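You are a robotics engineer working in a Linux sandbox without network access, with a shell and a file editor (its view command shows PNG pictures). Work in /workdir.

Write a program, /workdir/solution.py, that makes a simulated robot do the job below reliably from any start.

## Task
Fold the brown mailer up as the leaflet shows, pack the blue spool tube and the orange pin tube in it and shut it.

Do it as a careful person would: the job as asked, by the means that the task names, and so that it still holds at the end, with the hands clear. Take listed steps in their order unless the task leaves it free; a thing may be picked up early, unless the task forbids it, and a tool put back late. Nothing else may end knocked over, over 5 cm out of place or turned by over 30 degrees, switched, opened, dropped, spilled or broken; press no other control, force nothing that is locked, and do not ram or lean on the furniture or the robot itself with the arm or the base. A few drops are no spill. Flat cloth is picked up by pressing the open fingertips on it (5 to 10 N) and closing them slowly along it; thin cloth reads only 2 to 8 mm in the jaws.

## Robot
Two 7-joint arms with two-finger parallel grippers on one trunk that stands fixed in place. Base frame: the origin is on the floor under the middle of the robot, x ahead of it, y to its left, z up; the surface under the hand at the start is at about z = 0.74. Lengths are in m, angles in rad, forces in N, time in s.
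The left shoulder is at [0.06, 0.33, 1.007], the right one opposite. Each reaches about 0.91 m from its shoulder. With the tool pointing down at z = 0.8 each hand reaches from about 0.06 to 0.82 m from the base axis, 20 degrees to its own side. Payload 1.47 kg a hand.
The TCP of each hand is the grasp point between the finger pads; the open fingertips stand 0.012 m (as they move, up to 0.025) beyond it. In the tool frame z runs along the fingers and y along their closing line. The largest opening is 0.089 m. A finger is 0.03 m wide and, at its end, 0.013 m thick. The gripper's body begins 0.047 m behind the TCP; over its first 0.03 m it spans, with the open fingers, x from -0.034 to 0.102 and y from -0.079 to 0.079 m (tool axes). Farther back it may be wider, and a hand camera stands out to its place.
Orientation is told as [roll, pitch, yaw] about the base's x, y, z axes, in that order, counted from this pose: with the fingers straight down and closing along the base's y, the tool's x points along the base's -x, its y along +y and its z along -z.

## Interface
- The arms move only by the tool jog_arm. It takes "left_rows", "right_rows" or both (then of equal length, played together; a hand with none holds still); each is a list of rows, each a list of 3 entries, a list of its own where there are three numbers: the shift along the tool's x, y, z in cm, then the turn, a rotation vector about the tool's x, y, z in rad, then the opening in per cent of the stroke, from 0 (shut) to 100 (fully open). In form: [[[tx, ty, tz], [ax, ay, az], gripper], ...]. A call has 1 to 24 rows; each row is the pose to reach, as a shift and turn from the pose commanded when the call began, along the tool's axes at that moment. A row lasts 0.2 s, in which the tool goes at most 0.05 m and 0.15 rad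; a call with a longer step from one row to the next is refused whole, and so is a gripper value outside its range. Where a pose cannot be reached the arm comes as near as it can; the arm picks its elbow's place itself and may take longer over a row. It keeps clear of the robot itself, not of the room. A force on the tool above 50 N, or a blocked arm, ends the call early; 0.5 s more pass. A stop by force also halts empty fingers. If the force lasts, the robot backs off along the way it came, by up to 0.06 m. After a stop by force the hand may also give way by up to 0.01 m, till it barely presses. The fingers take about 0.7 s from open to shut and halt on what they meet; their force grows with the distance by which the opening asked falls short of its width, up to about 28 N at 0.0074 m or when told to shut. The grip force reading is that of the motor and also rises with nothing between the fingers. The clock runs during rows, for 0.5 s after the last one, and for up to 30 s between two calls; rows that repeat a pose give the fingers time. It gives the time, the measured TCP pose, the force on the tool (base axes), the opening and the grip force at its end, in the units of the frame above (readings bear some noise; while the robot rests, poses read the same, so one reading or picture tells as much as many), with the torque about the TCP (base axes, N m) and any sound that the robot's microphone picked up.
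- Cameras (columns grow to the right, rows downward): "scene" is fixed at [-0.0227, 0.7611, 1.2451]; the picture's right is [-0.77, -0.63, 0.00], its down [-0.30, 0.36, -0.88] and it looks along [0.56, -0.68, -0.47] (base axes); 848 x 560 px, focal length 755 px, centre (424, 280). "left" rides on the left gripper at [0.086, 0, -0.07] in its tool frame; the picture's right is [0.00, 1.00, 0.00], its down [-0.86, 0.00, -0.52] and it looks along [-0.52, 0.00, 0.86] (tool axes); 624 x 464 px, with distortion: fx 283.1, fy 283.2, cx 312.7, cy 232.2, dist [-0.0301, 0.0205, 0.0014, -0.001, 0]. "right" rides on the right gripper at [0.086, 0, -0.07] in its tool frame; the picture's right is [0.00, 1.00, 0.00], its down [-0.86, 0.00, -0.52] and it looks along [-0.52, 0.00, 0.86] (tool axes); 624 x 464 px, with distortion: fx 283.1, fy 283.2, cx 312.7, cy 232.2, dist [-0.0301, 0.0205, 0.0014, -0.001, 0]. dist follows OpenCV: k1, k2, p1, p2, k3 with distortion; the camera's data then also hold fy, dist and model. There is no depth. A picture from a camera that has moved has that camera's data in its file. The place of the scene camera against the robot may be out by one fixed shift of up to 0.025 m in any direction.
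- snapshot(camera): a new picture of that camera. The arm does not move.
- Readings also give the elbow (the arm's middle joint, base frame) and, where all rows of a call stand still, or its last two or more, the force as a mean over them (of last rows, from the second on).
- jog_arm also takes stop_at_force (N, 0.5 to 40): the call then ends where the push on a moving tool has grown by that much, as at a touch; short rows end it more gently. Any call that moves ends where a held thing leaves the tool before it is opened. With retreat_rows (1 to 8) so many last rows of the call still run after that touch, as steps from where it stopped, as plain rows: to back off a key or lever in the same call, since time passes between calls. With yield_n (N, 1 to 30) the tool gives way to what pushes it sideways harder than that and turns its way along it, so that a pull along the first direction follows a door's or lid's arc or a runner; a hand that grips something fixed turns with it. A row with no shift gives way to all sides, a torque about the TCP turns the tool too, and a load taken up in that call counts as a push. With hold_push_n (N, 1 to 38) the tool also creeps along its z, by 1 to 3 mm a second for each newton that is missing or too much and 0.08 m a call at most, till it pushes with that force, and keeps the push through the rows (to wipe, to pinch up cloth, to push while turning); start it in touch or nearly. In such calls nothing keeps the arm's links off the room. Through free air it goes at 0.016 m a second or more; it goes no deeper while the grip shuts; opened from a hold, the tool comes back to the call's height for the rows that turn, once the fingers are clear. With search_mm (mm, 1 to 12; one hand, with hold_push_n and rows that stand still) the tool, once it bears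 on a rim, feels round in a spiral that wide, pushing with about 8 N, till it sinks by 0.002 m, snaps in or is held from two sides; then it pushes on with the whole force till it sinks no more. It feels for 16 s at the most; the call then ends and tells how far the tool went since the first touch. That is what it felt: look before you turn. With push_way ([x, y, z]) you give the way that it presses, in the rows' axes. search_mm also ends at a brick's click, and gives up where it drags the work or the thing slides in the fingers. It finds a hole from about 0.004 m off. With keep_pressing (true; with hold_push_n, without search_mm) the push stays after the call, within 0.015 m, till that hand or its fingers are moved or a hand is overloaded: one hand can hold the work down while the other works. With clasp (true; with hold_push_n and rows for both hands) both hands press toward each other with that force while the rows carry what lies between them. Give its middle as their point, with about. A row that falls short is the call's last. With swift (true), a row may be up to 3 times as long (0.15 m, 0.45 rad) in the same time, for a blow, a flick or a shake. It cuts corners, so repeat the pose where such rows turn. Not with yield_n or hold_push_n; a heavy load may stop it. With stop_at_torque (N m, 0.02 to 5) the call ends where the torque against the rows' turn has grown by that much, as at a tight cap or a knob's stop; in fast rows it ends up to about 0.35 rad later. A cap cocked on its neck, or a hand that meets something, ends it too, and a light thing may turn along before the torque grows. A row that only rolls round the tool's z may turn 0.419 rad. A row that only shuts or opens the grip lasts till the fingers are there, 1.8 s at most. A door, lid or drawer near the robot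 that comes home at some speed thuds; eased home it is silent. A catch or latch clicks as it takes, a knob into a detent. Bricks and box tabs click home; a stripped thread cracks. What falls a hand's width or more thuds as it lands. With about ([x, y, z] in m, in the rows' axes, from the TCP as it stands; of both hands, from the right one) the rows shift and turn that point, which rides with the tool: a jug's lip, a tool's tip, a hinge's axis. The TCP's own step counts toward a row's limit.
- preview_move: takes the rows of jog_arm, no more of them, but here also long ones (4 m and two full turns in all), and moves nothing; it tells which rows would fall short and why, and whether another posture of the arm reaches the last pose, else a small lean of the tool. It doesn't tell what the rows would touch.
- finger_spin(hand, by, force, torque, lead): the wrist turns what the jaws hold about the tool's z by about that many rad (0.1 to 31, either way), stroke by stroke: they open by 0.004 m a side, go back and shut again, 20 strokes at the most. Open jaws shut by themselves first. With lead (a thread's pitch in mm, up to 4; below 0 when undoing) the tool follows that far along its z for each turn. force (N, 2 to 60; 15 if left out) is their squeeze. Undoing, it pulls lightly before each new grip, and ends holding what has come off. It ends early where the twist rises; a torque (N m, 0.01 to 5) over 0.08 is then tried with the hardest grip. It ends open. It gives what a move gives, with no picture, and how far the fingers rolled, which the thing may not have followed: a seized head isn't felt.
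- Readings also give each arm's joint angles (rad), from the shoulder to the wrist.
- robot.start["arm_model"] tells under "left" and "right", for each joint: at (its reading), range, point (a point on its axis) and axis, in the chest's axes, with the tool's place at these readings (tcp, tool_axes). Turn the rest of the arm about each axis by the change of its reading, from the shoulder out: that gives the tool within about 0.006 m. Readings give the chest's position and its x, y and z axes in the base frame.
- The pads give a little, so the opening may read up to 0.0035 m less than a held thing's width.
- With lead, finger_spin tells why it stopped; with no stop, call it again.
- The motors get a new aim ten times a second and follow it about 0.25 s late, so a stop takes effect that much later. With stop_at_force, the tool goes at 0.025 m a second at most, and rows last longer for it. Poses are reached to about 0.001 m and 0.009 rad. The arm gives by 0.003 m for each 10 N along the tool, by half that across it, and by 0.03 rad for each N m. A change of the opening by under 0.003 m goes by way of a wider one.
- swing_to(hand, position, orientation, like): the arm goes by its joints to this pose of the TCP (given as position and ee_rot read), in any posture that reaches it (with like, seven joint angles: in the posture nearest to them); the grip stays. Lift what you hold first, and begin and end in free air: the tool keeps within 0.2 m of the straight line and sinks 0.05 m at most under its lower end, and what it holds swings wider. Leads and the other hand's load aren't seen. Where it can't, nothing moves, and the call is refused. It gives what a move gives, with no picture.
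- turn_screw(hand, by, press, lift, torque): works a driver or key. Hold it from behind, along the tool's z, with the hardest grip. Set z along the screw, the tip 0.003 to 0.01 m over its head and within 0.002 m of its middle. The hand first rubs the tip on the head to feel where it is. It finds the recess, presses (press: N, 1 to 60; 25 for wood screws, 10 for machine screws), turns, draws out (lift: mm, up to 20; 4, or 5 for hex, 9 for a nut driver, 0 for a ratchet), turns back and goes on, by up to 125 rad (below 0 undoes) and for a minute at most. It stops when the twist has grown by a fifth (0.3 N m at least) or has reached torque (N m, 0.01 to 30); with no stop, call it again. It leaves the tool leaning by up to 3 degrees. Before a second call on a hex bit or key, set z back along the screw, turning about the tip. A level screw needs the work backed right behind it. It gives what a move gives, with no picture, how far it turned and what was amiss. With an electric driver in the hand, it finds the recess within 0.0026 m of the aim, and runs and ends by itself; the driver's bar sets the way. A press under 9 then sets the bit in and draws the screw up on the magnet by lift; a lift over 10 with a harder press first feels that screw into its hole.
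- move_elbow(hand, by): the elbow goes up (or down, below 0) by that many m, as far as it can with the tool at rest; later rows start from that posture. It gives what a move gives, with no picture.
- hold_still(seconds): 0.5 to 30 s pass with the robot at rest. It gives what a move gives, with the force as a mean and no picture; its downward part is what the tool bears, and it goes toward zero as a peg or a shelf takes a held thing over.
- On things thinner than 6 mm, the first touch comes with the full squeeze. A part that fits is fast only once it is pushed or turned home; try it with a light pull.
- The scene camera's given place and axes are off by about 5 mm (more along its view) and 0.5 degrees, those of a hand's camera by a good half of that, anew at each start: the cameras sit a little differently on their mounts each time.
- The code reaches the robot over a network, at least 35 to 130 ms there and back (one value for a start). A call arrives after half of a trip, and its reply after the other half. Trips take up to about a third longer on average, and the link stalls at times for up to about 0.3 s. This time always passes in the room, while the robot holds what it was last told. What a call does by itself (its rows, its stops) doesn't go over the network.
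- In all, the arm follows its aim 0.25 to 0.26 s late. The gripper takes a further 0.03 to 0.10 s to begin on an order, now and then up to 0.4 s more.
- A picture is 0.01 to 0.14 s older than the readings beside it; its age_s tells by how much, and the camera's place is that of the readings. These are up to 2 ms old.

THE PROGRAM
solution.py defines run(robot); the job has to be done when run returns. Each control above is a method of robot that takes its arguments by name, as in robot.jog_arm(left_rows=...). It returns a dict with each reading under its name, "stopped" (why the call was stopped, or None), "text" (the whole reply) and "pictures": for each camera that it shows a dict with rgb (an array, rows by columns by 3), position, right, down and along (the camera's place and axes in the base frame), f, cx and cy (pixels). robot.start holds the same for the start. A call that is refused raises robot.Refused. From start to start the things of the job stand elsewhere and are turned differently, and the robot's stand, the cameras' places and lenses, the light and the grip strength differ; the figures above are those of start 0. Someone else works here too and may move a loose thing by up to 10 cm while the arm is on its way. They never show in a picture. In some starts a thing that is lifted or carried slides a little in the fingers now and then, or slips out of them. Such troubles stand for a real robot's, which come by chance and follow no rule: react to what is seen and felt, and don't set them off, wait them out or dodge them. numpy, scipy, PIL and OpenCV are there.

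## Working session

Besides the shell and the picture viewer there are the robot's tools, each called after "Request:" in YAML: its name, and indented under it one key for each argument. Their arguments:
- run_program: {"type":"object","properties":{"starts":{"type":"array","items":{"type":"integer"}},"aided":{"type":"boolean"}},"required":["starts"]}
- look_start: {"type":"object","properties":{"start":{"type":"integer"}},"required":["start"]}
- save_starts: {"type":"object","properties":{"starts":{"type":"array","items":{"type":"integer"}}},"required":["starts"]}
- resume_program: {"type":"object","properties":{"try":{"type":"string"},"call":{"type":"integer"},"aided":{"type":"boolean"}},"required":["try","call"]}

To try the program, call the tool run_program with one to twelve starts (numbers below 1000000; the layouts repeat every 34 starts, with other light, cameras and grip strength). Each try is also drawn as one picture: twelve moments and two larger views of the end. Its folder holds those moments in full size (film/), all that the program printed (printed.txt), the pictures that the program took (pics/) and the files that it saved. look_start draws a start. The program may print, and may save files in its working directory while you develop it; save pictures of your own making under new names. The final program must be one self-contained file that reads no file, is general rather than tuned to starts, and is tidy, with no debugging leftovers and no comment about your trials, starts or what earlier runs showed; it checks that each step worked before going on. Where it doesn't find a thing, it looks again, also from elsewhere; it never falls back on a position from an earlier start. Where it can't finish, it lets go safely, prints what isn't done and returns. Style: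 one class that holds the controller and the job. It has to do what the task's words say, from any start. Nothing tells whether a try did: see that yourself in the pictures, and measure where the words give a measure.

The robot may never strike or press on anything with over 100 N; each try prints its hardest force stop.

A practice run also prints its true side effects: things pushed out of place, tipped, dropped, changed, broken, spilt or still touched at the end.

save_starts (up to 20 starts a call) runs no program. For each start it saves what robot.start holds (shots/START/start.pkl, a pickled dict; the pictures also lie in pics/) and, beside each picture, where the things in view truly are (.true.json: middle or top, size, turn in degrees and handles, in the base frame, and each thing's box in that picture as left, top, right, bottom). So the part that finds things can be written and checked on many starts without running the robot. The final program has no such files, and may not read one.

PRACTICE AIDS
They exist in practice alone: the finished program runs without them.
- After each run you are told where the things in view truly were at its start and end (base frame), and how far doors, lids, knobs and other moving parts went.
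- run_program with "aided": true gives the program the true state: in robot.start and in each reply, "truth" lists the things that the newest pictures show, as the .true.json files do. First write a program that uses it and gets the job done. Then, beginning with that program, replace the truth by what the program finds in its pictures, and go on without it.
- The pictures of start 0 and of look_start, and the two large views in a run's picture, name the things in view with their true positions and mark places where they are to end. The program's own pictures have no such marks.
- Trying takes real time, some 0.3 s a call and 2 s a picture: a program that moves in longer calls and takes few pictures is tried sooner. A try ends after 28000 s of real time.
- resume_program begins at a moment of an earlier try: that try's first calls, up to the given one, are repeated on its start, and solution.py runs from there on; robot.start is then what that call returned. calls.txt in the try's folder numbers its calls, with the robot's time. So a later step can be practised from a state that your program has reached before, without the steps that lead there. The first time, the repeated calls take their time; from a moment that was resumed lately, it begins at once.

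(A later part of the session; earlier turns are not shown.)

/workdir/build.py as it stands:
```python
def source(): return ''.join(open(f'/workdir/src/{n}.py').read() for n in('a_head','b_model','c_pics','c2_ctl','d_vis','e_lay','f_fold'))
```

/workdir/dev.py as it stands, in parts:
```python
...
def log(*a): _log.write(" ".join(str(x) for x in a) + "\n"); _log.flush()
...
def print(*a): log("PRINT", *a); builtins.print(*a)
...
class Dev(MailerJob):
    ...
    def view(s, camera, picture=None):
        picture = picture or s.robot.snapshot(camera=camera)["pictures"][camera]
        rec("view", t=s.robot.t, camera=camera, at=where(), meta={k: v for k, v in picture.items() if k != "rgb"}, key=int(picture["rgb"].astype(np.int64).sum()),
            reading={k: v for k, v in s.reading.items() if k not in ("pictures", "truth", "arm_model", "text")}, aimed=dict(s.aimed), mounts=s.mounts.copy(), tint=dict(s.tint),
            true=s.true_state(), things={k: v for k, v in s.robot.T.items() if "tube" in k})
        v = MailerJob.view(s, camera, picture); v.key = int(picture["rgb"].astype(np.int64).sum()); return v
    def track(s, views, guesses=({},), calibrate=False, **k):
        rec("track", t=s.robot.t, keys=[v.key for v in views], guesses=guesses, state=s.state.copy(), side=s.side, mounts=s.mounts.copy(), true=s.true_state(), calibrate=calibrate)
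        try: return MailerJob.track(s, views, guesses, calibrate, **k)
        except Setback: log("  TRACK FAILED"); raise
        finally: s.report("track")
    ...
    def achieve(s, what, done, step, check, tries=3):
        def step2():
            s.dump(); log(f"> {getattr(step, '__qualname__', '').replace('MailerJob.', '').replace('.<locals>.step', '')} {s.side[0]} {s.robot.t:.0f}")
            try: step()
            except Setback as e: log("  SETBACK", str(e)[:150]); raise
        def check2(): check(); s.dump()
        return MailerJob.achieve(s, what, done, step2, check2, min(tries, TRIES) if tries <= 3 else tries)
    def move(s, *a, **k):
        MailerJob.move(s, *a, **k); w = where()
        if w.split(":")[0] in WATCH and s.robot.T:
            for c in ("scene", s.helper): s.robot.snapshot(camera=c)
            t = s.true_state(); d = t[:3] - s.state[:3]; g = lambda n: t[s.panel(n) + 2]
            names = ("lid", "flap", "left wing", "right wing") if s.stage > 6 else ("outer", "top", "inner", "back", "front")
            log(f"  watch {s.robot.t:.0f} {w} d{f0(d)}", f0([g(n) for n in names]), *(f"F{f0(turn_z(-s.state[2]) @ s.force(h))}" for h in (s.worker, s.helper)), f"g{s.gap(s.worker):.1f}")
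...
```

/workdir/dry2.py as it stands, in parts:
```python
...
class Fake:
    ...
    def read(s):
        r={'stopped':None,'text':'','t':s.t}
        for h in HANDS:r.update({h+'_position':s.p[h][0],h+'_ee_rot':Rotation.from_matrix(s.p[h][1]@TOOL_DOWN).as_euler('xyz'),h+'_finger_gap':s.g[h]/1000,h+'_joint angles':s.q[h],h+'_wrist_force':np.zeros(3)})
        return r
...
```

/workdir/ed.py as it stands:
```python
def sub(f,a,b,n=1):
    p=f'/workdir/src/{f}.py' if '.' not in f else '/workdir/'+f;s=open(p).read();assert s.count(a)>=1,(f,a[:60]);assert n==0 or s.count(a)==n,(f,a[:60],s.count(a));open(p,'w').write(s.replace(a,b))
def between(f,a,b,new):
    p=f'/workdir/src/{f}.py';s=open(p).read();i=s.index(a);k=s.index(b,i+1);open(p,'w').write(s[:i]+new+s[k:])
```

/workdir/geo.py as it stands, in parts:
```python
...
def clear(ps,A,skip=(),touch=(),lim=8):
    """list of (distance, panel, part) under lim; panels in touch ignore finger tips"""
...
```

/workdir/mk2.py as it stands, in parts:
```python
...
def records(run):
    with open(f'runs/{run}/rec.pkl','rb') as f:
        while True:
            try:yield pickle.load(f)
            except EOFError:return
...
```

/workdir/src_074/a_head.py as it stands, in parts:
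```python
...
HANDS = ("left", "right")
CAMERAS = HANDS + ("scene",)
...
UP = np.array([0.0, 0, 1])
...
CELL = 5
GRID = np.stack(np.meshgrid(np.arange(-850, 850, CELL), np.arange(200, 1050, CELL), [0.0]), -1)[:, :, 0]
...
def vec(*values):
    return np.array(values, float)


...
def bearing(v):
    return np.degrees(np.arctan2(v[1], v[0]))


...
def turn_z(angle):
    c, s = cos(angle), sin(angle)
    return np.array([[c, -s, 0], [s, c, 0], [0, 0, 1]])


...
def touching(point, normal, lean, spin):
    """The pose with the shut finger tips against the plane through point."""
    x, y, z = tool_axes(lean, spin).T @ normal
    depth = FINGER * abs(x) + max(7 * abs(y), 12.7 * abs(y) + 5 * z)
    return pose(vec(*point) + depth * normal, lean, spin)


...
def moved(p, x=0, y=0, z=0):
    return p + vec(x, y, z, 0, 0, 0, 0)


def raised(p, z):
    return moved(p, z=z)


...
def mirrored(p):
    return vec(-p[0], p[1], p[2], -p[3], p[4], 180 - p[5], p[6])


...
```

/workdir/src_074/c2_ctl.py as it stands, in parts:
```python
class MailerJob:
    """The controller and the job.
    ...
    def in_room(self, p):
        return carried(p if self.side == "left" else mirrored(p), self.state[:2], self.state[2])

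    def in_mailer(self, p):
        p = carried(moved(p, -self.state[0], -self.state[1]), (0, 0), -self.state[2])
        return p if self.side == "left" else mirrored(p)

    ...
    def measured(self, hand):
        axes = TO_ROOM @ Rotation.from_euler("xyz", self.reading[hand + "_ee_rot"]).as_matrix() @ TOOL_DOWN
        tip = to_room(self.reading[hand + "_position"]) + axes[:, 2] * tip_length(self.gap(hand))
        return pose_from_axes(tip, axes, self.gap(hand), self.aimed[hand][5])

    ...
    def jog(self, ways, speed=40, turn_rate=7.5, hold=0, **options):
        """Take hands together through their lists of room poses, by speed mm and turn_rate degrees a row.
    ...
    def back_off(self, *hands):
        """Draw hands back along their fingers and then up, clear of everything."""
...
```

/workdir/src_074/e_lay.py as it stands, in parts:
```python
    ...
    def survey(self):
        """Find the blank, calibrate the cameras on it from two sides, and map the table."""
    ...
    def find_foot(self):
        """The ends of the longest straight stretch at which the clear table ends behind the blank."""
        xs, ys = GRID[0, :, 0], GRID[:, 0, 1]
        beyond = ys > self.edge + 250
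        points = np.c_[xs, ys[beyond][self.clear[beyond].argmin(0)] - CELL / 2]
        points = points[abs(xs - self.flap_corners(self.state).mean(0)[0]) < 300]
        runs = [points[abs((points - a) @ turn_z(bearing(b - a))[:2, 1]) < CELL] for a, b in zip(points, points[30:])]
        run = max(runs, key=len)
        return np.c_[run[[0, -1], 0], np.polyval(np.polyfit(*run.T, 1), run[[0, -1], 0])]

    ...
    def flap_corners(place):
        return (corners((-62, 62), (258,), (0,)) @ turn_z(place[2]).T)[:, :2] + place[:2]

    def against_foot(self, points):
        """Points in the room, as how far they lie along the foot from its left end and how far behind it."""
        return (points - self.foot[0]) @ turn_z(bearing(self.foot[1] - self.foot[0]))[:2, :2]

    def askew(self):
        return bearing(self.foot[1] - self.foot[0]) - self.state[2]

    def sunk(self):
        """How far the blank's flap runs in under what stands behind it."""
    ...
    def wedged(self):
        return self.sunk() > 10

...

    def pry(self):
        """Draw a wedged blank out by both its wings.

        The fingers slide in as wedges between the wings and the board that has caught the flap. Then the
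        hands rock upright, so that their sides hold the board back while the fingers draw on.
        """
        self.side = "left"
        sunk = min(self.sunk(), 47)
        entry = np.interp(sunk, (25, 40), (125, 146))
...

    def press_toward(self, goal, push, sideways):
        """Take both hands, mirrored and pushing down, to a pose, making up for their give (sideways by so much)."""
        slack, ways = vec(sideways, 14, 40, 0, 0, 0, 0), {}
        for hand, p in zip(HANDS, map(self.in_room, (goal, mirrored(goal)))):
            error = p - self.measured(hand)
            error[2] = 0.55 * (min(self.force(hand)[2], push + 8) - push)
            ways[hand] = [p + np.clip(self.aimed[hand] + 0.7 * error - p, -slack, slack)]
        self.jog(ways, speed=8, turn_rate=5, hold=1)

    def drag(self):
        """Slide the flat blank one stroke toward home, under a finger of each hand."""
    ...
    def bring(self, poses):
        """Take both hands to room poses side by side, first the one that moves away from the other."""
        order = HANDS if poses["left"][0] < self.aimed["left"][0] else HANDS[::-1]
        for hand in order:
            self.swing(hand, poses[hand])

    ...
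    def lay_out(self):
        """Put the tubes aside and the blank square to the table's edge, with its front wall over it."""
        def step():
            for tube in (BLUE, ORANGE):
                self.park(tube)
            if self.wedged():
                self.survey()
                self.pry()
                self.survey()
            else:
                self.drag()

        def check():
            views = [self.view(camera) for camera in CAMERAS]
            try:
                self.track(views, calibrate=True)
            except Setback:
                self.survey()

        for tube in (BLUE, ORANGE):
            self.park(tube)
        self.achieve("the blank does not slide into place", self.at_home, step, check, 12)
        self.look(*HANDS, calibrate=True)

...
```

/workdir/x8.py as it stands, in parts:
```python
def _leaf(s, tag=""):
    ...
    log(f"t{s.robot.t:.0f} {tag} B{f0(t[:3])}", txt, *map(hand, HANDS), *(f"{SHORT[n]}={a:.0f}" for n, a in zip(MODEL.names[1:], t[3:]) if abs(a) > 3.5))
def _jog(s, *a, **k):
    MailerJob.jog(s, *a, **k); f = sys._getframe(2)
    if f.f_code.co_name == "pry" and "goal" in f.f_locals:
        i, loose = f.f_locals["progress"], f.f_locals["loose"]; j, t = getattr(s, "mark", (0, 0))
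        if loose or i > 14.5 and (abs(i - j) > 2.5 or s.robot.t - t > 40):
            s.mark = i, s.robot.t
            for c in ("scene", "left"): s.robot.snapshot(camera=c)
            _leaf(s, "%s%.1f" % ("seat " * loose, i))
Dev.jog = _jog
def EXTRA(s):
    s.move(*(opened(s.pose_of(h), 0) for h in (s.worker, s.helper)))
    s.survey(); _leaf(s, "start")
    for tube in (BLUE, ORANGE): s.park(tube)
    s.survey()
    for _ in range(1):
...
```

```bash
cd /workdir; cat > e13.py <<'E'
from ed import *
between('e_lay', '    def pry(self):', '    def press_toward', '''    def free_blank(self):
        """Pry the blank loose if its flap is caught under the leaflet. Each try begins with both at rest."""
        def check():
            for _ in range(5):
                before = vec(self.sunk(), self.state[2])
                self.survey()
                if not self.wedged() or (abs(before - (self.sunk(), self.state[2])) < (4, 1.5)).all():
                    return

        if self.wedged():
            check()
        self.achieve("the blank is caught under the leaflet", lambda: not self.wedged(), self.pry, check, 7)

    def pry(self):
        """Draw a wedged blank out by both its wings.

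        The fingers slide in as wedges between the wings and the leaflet's board. Then the hands rock
        upright, so that their sides hold the board back while the fingers draw on.
        """
        self.side = "left"
        sunk = min(self.sunk(), 47)
        entry, root = (np.interp(sunk, (25, 40), outs) for outs in ((125, 146), (103, 111)))
        way = np.array([touching((-out, 258 - sunk - before, 0), UP, lean, 109) for out, before, lean in (
            (entry, 17, (9, -28)), (entry, 3, (9, -28)), (120, -3, (9, -28)),
            (root, 9, (3.5, -11)), (root, 47, (-1, 5)), (root, 70, (-1, 5)))])
        above = moved(way[0], 0, -30, 110)
        self.bring({"left": self.in_room(above), "right": self.in_room(mirrored(above))})
        self.track([self.view(camera) for camera in CAMERAS])
        self.move(raised(way[0], 20), mirrored(raised(way[0], 20)))
        self.draw_out(way, marks=(0, 3, 10, 15, 27, 31))
        self.jog({hand: [self.measured(hand), moved(self.measured(hand), 0, -15, 25)] for hand in HANDS}, speed=10)
        self.back_off(*HANDS)

    def draw_out(self, way, marks):
        """Take the fingers along a way whose poses lie at so many steps, or at more while the wrists are strained.

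        A slight twisting keeps the hands from sticking on the board. A finger that comes off its wing is
        set down again a little farther back; if that does not help, the try is given up.
        """
        progress, losses, loose = 0, 0, True
        for step in range(300):
            goal, seating = vec(*(np.interp(progress, marks, column) for column in way.T)), loose
            rocking = progress > marks[3]
            goal[5] += 4 * rocking * (-1) ** step
            try:
                if seating:
                    down = [raised(goal, height) for height in (7, 7, -6)]
                    self.move(down, list(map(mirrored, down)), speed=10, hold=1)
                else:
                    self.press_toward(goal, np.interp(progress, (0, 12, 18, 25, 29), (8, 14, 25, 25, 15)), 5 if rocking else 12)
                loose = any(p[2] > touching(1.7 * UP, UP, p[3:5], p[5])[2] for p in map(self.measured, HANDS))
            except Setback:
                loose = True
            losses += loose
            if loose and seating or losses > 3 or progress >= marks[-1]:
                return
            if loose:
                lean = min(self.in_mailer(self.measured(hand))[4] for hand in HANDS)
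                progress = max(0, min(progress - 1.5, np.interp(lean - 1, way[2:5, 4], marks[2:5])))
            else:
                strain = max(abs(self.reading[hand + "_wrist_torque"][1]) for hand in HANDS)
                progress += np.clip(2.2 - strain, -0.5, 1)

''')
sub('e_lay','''            if self.wedged():
                self.survey()
                self.pry()
                self.survey()
            else:
                self.drag()
''','''            self.drag()
''')
sub('e_lay','''        self.achieve("the blank does not slide into place"''','''        self.free_blank()
        self.achieve("the blank does not slide into place"''')
sub('e_lay','''    def askew(self):
        return bearing(self.foot[1] - self.foot[0]) - self.state[2]

''','')
E
PYTHONPATH=. python3 e13.py; cat rp.py; sed -n 60,200p dev.py | cut -c1-220; cat mk2.py | cut -c1-200
```

```text
"""offline replay of recorded views with the current source"""
import sys,glob,build,pickle,time
exec(build.source())
from mk2 import records
np.set_printoptions(precision=1,suppress=True,linewidth=200)
SHORT=dict(zip(MODEL.names[1:],"fw bw lid tuck lfe lbe lw lo lt li rfe rbe rw ro rt ri".split()))
f1=lambda v:'('+' '.join(f'{x:.1f}' for x in v)+')'
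class Run:
    def __init__(s,run):
        s.run=run;s.R=list(records(run));s.V=[r for r in s.R if r['kind']=='view'];s.T=[r for r in s.R if r['kind']=='track'];s.S=[r for r in s.R if r['kind']=='state'];s.pics={}
        s.files=sorted(glob.glob(f'runs/{run}/pics/*.png'),key=lambda f:int(f.split('/')[-1].split('_')[0]))
        s.job=MailerJob(SimpleNamespace(start=s.V[0]['reading']))
    def rgb(s,key):
        while key not in s.pics:
            f=s.files.pop(0);s.pics[int(cv2.imread(f).astype(np.int64).sum())]=f
        return cv2.imread(s.pics[key])[...,::-1]
    def view(s,r):
        if not isinstance(r,dict):r=[v for v in s.V if v['key']==r][0]
        s.job.reading=r['reading'];s.job.aimed=dict(r['aimed']);s.job.tint=s.job.tint or dict(s.V[-1]['tint'])
        v=s.job.view(r['camera'],dict(r['meta'],rgb=s.rgb(r['key'])));v.rec=r;return v
    def at(s,t):
        s.job.__dict__.update([r for r in s.S if r['t']<=t][-1]['d']);return s.job
def overlay(v,state,sc=1,reach=3):
    im=np.exp(v.light)[...,None]*np.exp(np.stack([-(v.yellow+.3),0*v.red,v.red+.17],-1))
    im=(255*np.clip(im/190,0,1)**.8*(.6+.4*v.free[...,None])).astype('u1');im=cv2.resize(im,None,fx=sc,fy=sc,interpolation=cv2.INTER_CUBIC)
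    m=match_edges(v,panel_frames(state),reach)
    for p,n,o,q,ol,g in zip(m.pixels,m.normal,m.offset,m.quality,m.outline,m.grain):
        good=q>.25 and abs(o)<1.2+1.2/g
        cv2.circle(im,tuple(((p+.5)*sc*16-8).astype(int).tolist()),20,((0,255,0) if ol else (255,255,0)) if good else ((0,0,255) if ol else (255,0,255)),-1,cv2.LINE_AA,4)
    return im
def sheet(ims,cols,f='view/m.png'):
    h=max(a.shape[0] for a in ims);w=max(a.shape[1] for a in ims);out=np.zeros((h*((len(ims)+cols-1)//cols),w*cols,3),'u1')
    for i,a in enumerate(ims): out[i//cols*h:i//cols*h+a.shape[0],i%cols*w:i%cols*w+a.shape[1]]=a
    cv2.imwrite(f,out)
def folds(est,true): return ' '.join(f"{SHORT[n]}={a:.0f}"+(f"/{b:.0f}" if abs(a-b)>2.5 else '?' if np.isnan(b) else '') for n,a,b in zip(MODEL.names[1:],est[3:],true[3:]) if abs(a-b)>2.5 or not(abs(a)<2.5 or abs(a-90)<2.5))
    def view(s, camera, picture=None):
        picture = picture or s.robot.snapshot(camera=camera)["pictures"][camera]
        rec("view", t=s.robot.t, camera=camera, at=where(), meta={k: v for k, v in picture.items() if k != "rgb"}, key=int(picture["rgb"].astype(np.int64).sum()),
            reading={k: v for k, v in s.reading.items() if k not in ("pictures", "truth", "arm_model", "text")}, aimed=dict(s.aimed), mounts=s.mounts.copy(), tint=dict(s.tint),
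            true=s.true_state(), things={k: v for k, v in s.robot.T.items() if "tube" in k})
        v = MailerJob.view(s, camera, picture); v.key = int(picture["rgb"].astype(np.int64).sum()); return v
    def track(s, views, guesses=({},), calibrate=False, **k):
        rec("track", t=s.robot.t, keys=[v.key for v in views], guesses=guesses, state=s.state.copy(), side=s.side, mounts=s.mounts.copy(), true=s.true_state(), calibrate=calibrate)
        try: return MailerJob.track(s, views, guesses, calibrate, **k)
        except Setback: log("  TRACK FAILED"); raise
        finally: s.report("track")
    def tube_in(s, views, tube, perched=False):
        rec("tube", t=s.robot.t, keys=[v.key for v in views], name=tube.name, perched=perched, state=s.state.copy(), mounts=s.mounts.copy(), true=s.robot.T.get(tube.name))
        p = MailerJob.tube_in(s, views, tube, perched); t = s.robot.T.get(tube.name)
        true = np.r_[to_room(t["centre"])[:2], t["yaw"] + 90, to_room(t["centre"])[2] - 13, 0] if t else np.full(5, np.nan)
        d = None if p is None else p - true
        if d is not None: d[2] = wrap(d[2], 180)
        log(f"  tube {tube.name[:4]} {s.robot.t:.0f}", "".join(v.camera[0] for v in views), f0(true) if p is None else f0(p), "NONE" if p is None else "err" + f1(d), f"tilt{t['tilt']}" if t and t.get("tilt") else "")
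        return p
    def achieve(s, what, done, step, check, tries=3):
        def step2():
            s.dump(); log(f"> {getattr(step, '__qualname__', '').replace('MailerJob.', '').replace('.<locals>.step', '')} {s.side[0]} {s.robot.t:.0f}")
            try: step()
            except Setback as e: log("  SETBACK", str(e)[:150]); raise
        def check2(): check(); s.dump()
        return MailerJob.achieve(s, what, done, step2, check2, min(tries, TRIES) if tries <= 3 else tries)
    def move(s, *a, **k):
        MailerJob.move(s, *a, **k); w = where()
        if w.split(":")[0] in WATCH and s.robot.T:
            for c in ("scene", s.helper): s.robot.snapshot(camera=c)
            t = s.true_state(); d = t[:3] - s.state[:3]; g = lambda n: t[s.panel(n) + 2]
            names = ("lid", "flap", "left wing", "right wing") if s.stage > 6 else ("outer", "top", "inner", "back", "front")
            log(f"  watch {s.robot.t:.0f} {w} d{f0(d)}", f0([g(n) for n in names]), *(f"F{f0(turn_z(-s.state[2]) @ s.force(h))}" for h in (s.worker, s.helper)), f"g{s.gap(s.worker):.1f}")
    def map_table(s, *a):
        s.report("survey"); MailerJob.map_table(s, *a); log("  edge", s.edge, "sides", s.sides, "home", s.home, "mounts", *map(f1, s.mounts))
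    def stages(s):
        def wrapped(i, name, stage):
            def go():
                s.stage = i; s.dump(); log(f"== {i} {name} t={s.robot.t:.0f} real={time.time() - T0:.0f}"); stage()
            return name, go
        return [wrapped(i, *x) for i, x in enumerate(MailerJob.stages(s))][s.stage:LAST + 1]
T0 = time.time()
def run(robot):
    spy = Spy(robot); job = spy.job = Dev(spy)
    if RESUME:
        import zlib, base64
        d = pickle.loads(zlib.decompress(base64.b64decode(RESUME))); job.__dict__.update(d["d"]); job.stage = d["stage"]
    try:
        EXTRA(job) if EXTRA else job.run()
    except Exception:
        log(traceback.format_exc()); builtins.print("CRASH", traceback.format_exc()[-300:])
    job.dump(); log(f"== end t={spy.t:.0f} real={time.time() - T0:.0f}")
"""mk2.py [last=N] [tries=N] [loud=N] [from=RUN:T] [extra=file] | final : build solution.py"""
import sys,os,pickle,zlib,base64,build
o=dict(a.split('=') for a in sys.argv[1:] if '=' in a);src=build.source()
def records(run):
    with open(f'runs/{run}/rec.pkl','rb') as f:
        while True:
            try:yield pickle.load(f)
            except EOFError:return
if __name__=='__main__':
    if 'final' in sys.argv: open('solution.py','w').write(src);sys.exit()
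    res=None
    if 'from' in o:
        run,t=o['from'].split(':');S=[r for r in records(run) if r['kind']=='state' and r['t']<=float(t)+.6][-1]
        calls=[l.split() for l in open(f'runs/{run}/calls.txt')];c=[x for x in calls if x[0].isdigit() and float(x[1])<=S['t']+.051][-1]
        print('resume',run,'t',S['t'],'stage',S['stage'],'call',c);res=base64.b64encode(zlib.compress(pickle.dumps(S))).decode()
    tail=f"\nDEV_LINE={src.count(chr(10))+1};LAST={o.get('last',99)};TRIES={o.get('tries',3)};LOUD={o.get('loud',24)};WATCH={o.get('watch','').split(',')};EXTRA=None\nRESUME={res!r}\n"
    open('solution.py','w').write(src+tail+open('dev.py').read()+(open(o['extra']).read() if 'extra' in o else ''))
```

```bash
cd /workdir; cat > t38.py <<'E'
import sys,numpy as np,build,types,cv2
from mk2 import records
S=types.ModuleType('S'); exec(build.source(),S.__dict__)
np.set_printoptions(precision=0,suppress=True)
ims=[]
for run in sys.argv[1:]:
    seen=None
    for r in records(run):
        if r['kind']=='state' and r['d'].get('foot') is not None and (seen is None or not np.array_equal(seen,r['d']['foot'])):
            j=S.MailerJob.__new__(S.MailerJob); j.__dict__.update(r['d']); seen=j.foot
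            print(run,round(r['t']),j.state[:3],j.foot.ravel(),'sunk %.0f'%j.sunk(), j.against_foot(j.flap_corners(j.state)).ravel())
            im=cv2.cvtColor(j.clear*200,cv2.COLOR_GRAY2BGR); px=lambda p:tuple(int(v) for v in (p-S.GRID[0,0,:2])/S.CELL)
            cv2.line(im,px(j.foot[0]),px(j.foot[1]),(0,0,255)); [cv2.circle(im,px(c),2,(255,0,0)) for c in j.flap_corners(j.state)]
            ims.append(im[::-1])
n=4; ims+= [0*ims[0]]*(-len(ims)%n)
cv2.imwrite('view/m.png',np.vstack([np.hstack(ims[i:i+n]) for i in range(0,len(ims),n)]))
E
python3 t38.py 072_start0 073_start0 074_start0 074_start22
```

```text
072_start0 21 [-124.  455.  -12.] [-245.  685.  180.  655.] sunk 43 [110.  43. 233.  26.]
072_start0 210 [-130.  497.  -10.] [ -5. 686. 165. 665.] sunk -100 [-149.   60.  -25.   53.]
073_start0 22 [-123.  455.  -11.] [-245.  685.  180.  654.] sunk 43 [110.  43. 233.  27.]
073_start0 259 [-105.  454.   -6.] [-210.  665.  160.  642.] sunk 57 [ 66.  57. 190.  51.]
074_start0 22 [-123.  455.  -11.] [-245.  685.  180.  655.] sunk 43 [110.  43. 233.  27.]
074_start0 168 [-104.  390.   -5.] [-245.  695.  175.  664.] sunk -35 [105. -35. 229. -37.]
074_start22 18 [-183.  484.  -29.] [-245.  718.  145.  653.] sunk 43 [129.  43. 246.   1.]
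074_start22 551 [-114.  554.  -14.] [-255.  802.  140.  709.] sunk 49 [134.  49. 258.  48.]
```

View /workdir/view/m.png

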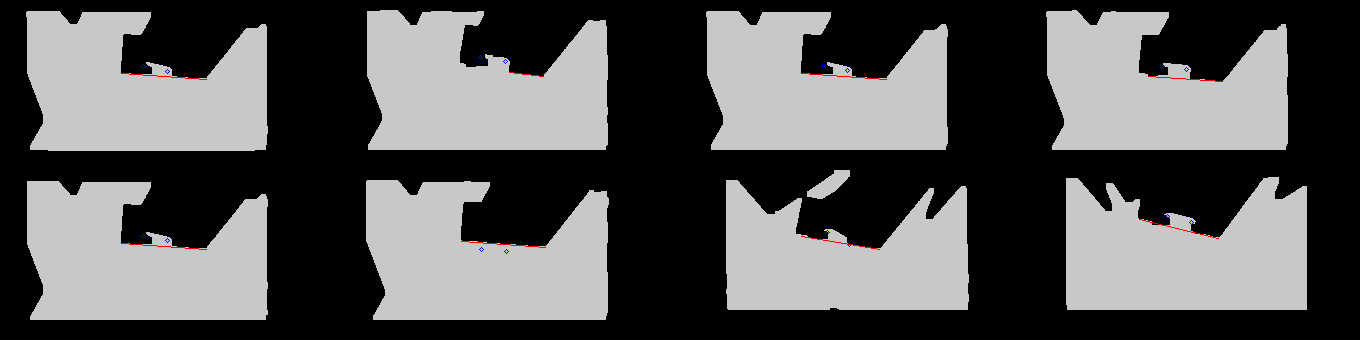

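```bash
cd /workdir; cat > e13.py <<'E'
from ed import *
sub('e_lay','''        runs = [points[abs((points - a) @ turn_z(bearing(b - a))[:2, 1]) < CELL] for a, b in zip(points, points[30:])]
        run = max(runs, key=len)
''','''        pairs = [pair for apart in (30, 45, 60) for pair in zip(points, points[apart:])]
        run = max((points[abs((points - a) @ turn_z(bearing(b - a))[:2, 1]) < CELL] for a, b in pairs), key=len)
''')
E
PYTHONPATH=. python3 e13.py; cat > t39.py <<'E'
import sys,glob,numpy as np,build,types,cv2
from mk2 import records
S=types.ModuleType('S'); exec(build.source(),S.__dict__)
np.set_printoptions(precision=0,suppress=True)
out={}
for d in sorted(glob.glob('runs/0[4-7]*')):
    run=d[5:]
    try:
        seen=None
        for r in records(run):
            if r['kind']=='state' and r['d'].get('clear') is not None and (seen is None or not np.array_equal(seen,r['d']['clear'])):
                j=S.MailerJob.__new__(S.MailerJob); j.__dict__.update(r['d']); seen=j.clear
                if j.clear.shape!=S.GRID.shape[:2] or r['t']>40 and run!='072_start0': continue
                j.foot=j.find_foot(); out.setdefault(int(run.split('start')[1])%34,[]).append((round(j.sunk()),round(np.linalg.norm(j.foot[1]-j.foot[0]))))
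    except Exception as e: pass
for k in sorted(out): print(k,sorted(set(out[k]))[::max(1,len(set(out[k]))//5)])
E
python3 t39.py
```

```text
0 [(34, 416), (42, 416), (44, 421), (44, 426), (45, 426), (56, 388)]
1 [(-60, 407), (-60, 408)]
2 [(-100, 220), (-100, 230), (-100, 245)]
3 [(-3, 414), (-2, 419)]
4 [(-100, 400)]
5 [(-3, 380), (0, 555), (1, 545)]
6 [(-17, 392), (-17, 397)]
7 [(-43, 304), (-41, 309), (-40, 304)]
8 [(-100, 235), (-100, 268), (-88, 235)]
9 [(-84, 335), (-83, 335)]
10 [(-100, 281), (-100, 286)]
11 [(-45, 580), (-44, 330), (-43, 315)]
12 [(-100, 220), (-100, 225), (-3, 276)]
13 [(-81, 295), (-80, 295)]
14 [(21, 421), (21, 426), (21, 431), (22, 416), (22, 421), (22, 426), (22, 431)]
15 [(-79, 415), (-77, 415)]
16 [(-41, 415), (-41, 545)]
17 [(-4, 414)]
18 [(-100, 230)]
19 [(-10, 415)]
20 [(-44, 395)]
21 [(-34, 419)]
22 [(36, 412), (39, 412), (40, 422), (41, 412), (42, 417), (43, 401)]
23 [(-100, 516)]
24 [(-78, 415)]
25 [(-3, 420)]
26 [(-46, 415)]
27 [(-90, 381)]
28 [(-41, 420)]
29 [(-33, 407)]
30 [(-100, 305)]
31 [(-22, 416)]
32 [(-100, 220)]
33 [(-44, 413), (-44, 418)]
```

```bash
cd /workdir; sed -i 's/return self.sunk() > 10/return self.sunk() > 6/' src/e_lay.py; python3 - <<'E'
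s=open('/workdir/x8.py').read()
s=s[:s.index('def _jog')]+'''def _jog(s, *a, **k):
    MailerJob.jog(s, *a, **k); f = sys._getframe(1)
    while f and f.f_code.co_name != "draw_out": f = f.f_back
    if f:
        i, loose = f.f_locals["progress"], f.f_locals["seating"]; j, t = getattr(s, "mark", (0, 0))
        if loose and i or i > 17.5 and (abs(i - j) > 3.5 or s.robot.t - t > 80):
            s.mark = i, s.robot.t
            for c in ("scene", "left"): s.robot.snapshot(camera=c)
            _leaf(s, "%s%.1f" % ("seat " * loose, i))
Dev.jog = _jog
def _survey(s):
    MailerJob.survey(s); _leaf(s, "SUNK %.0f" % s.sunk())
Dev.survey = _survey
'''
open('/workdir/x9.py','w').write(s)
E
python3 mk2.py last=1 extra=x9.py loud=60; cat > pl2.sh <<'E'
grep -v "tube\|edge\|^> \|  survey\|  track\|^== [01]" runs/$1/log.txt | sed -f f.sed | sed 's/  */ /g; /SUNK/s/ lF.*//; s/ B([^)]*) L/ L/' | cut -c1-140 | head -${2:-60}
E
```

```text
(no output)
```

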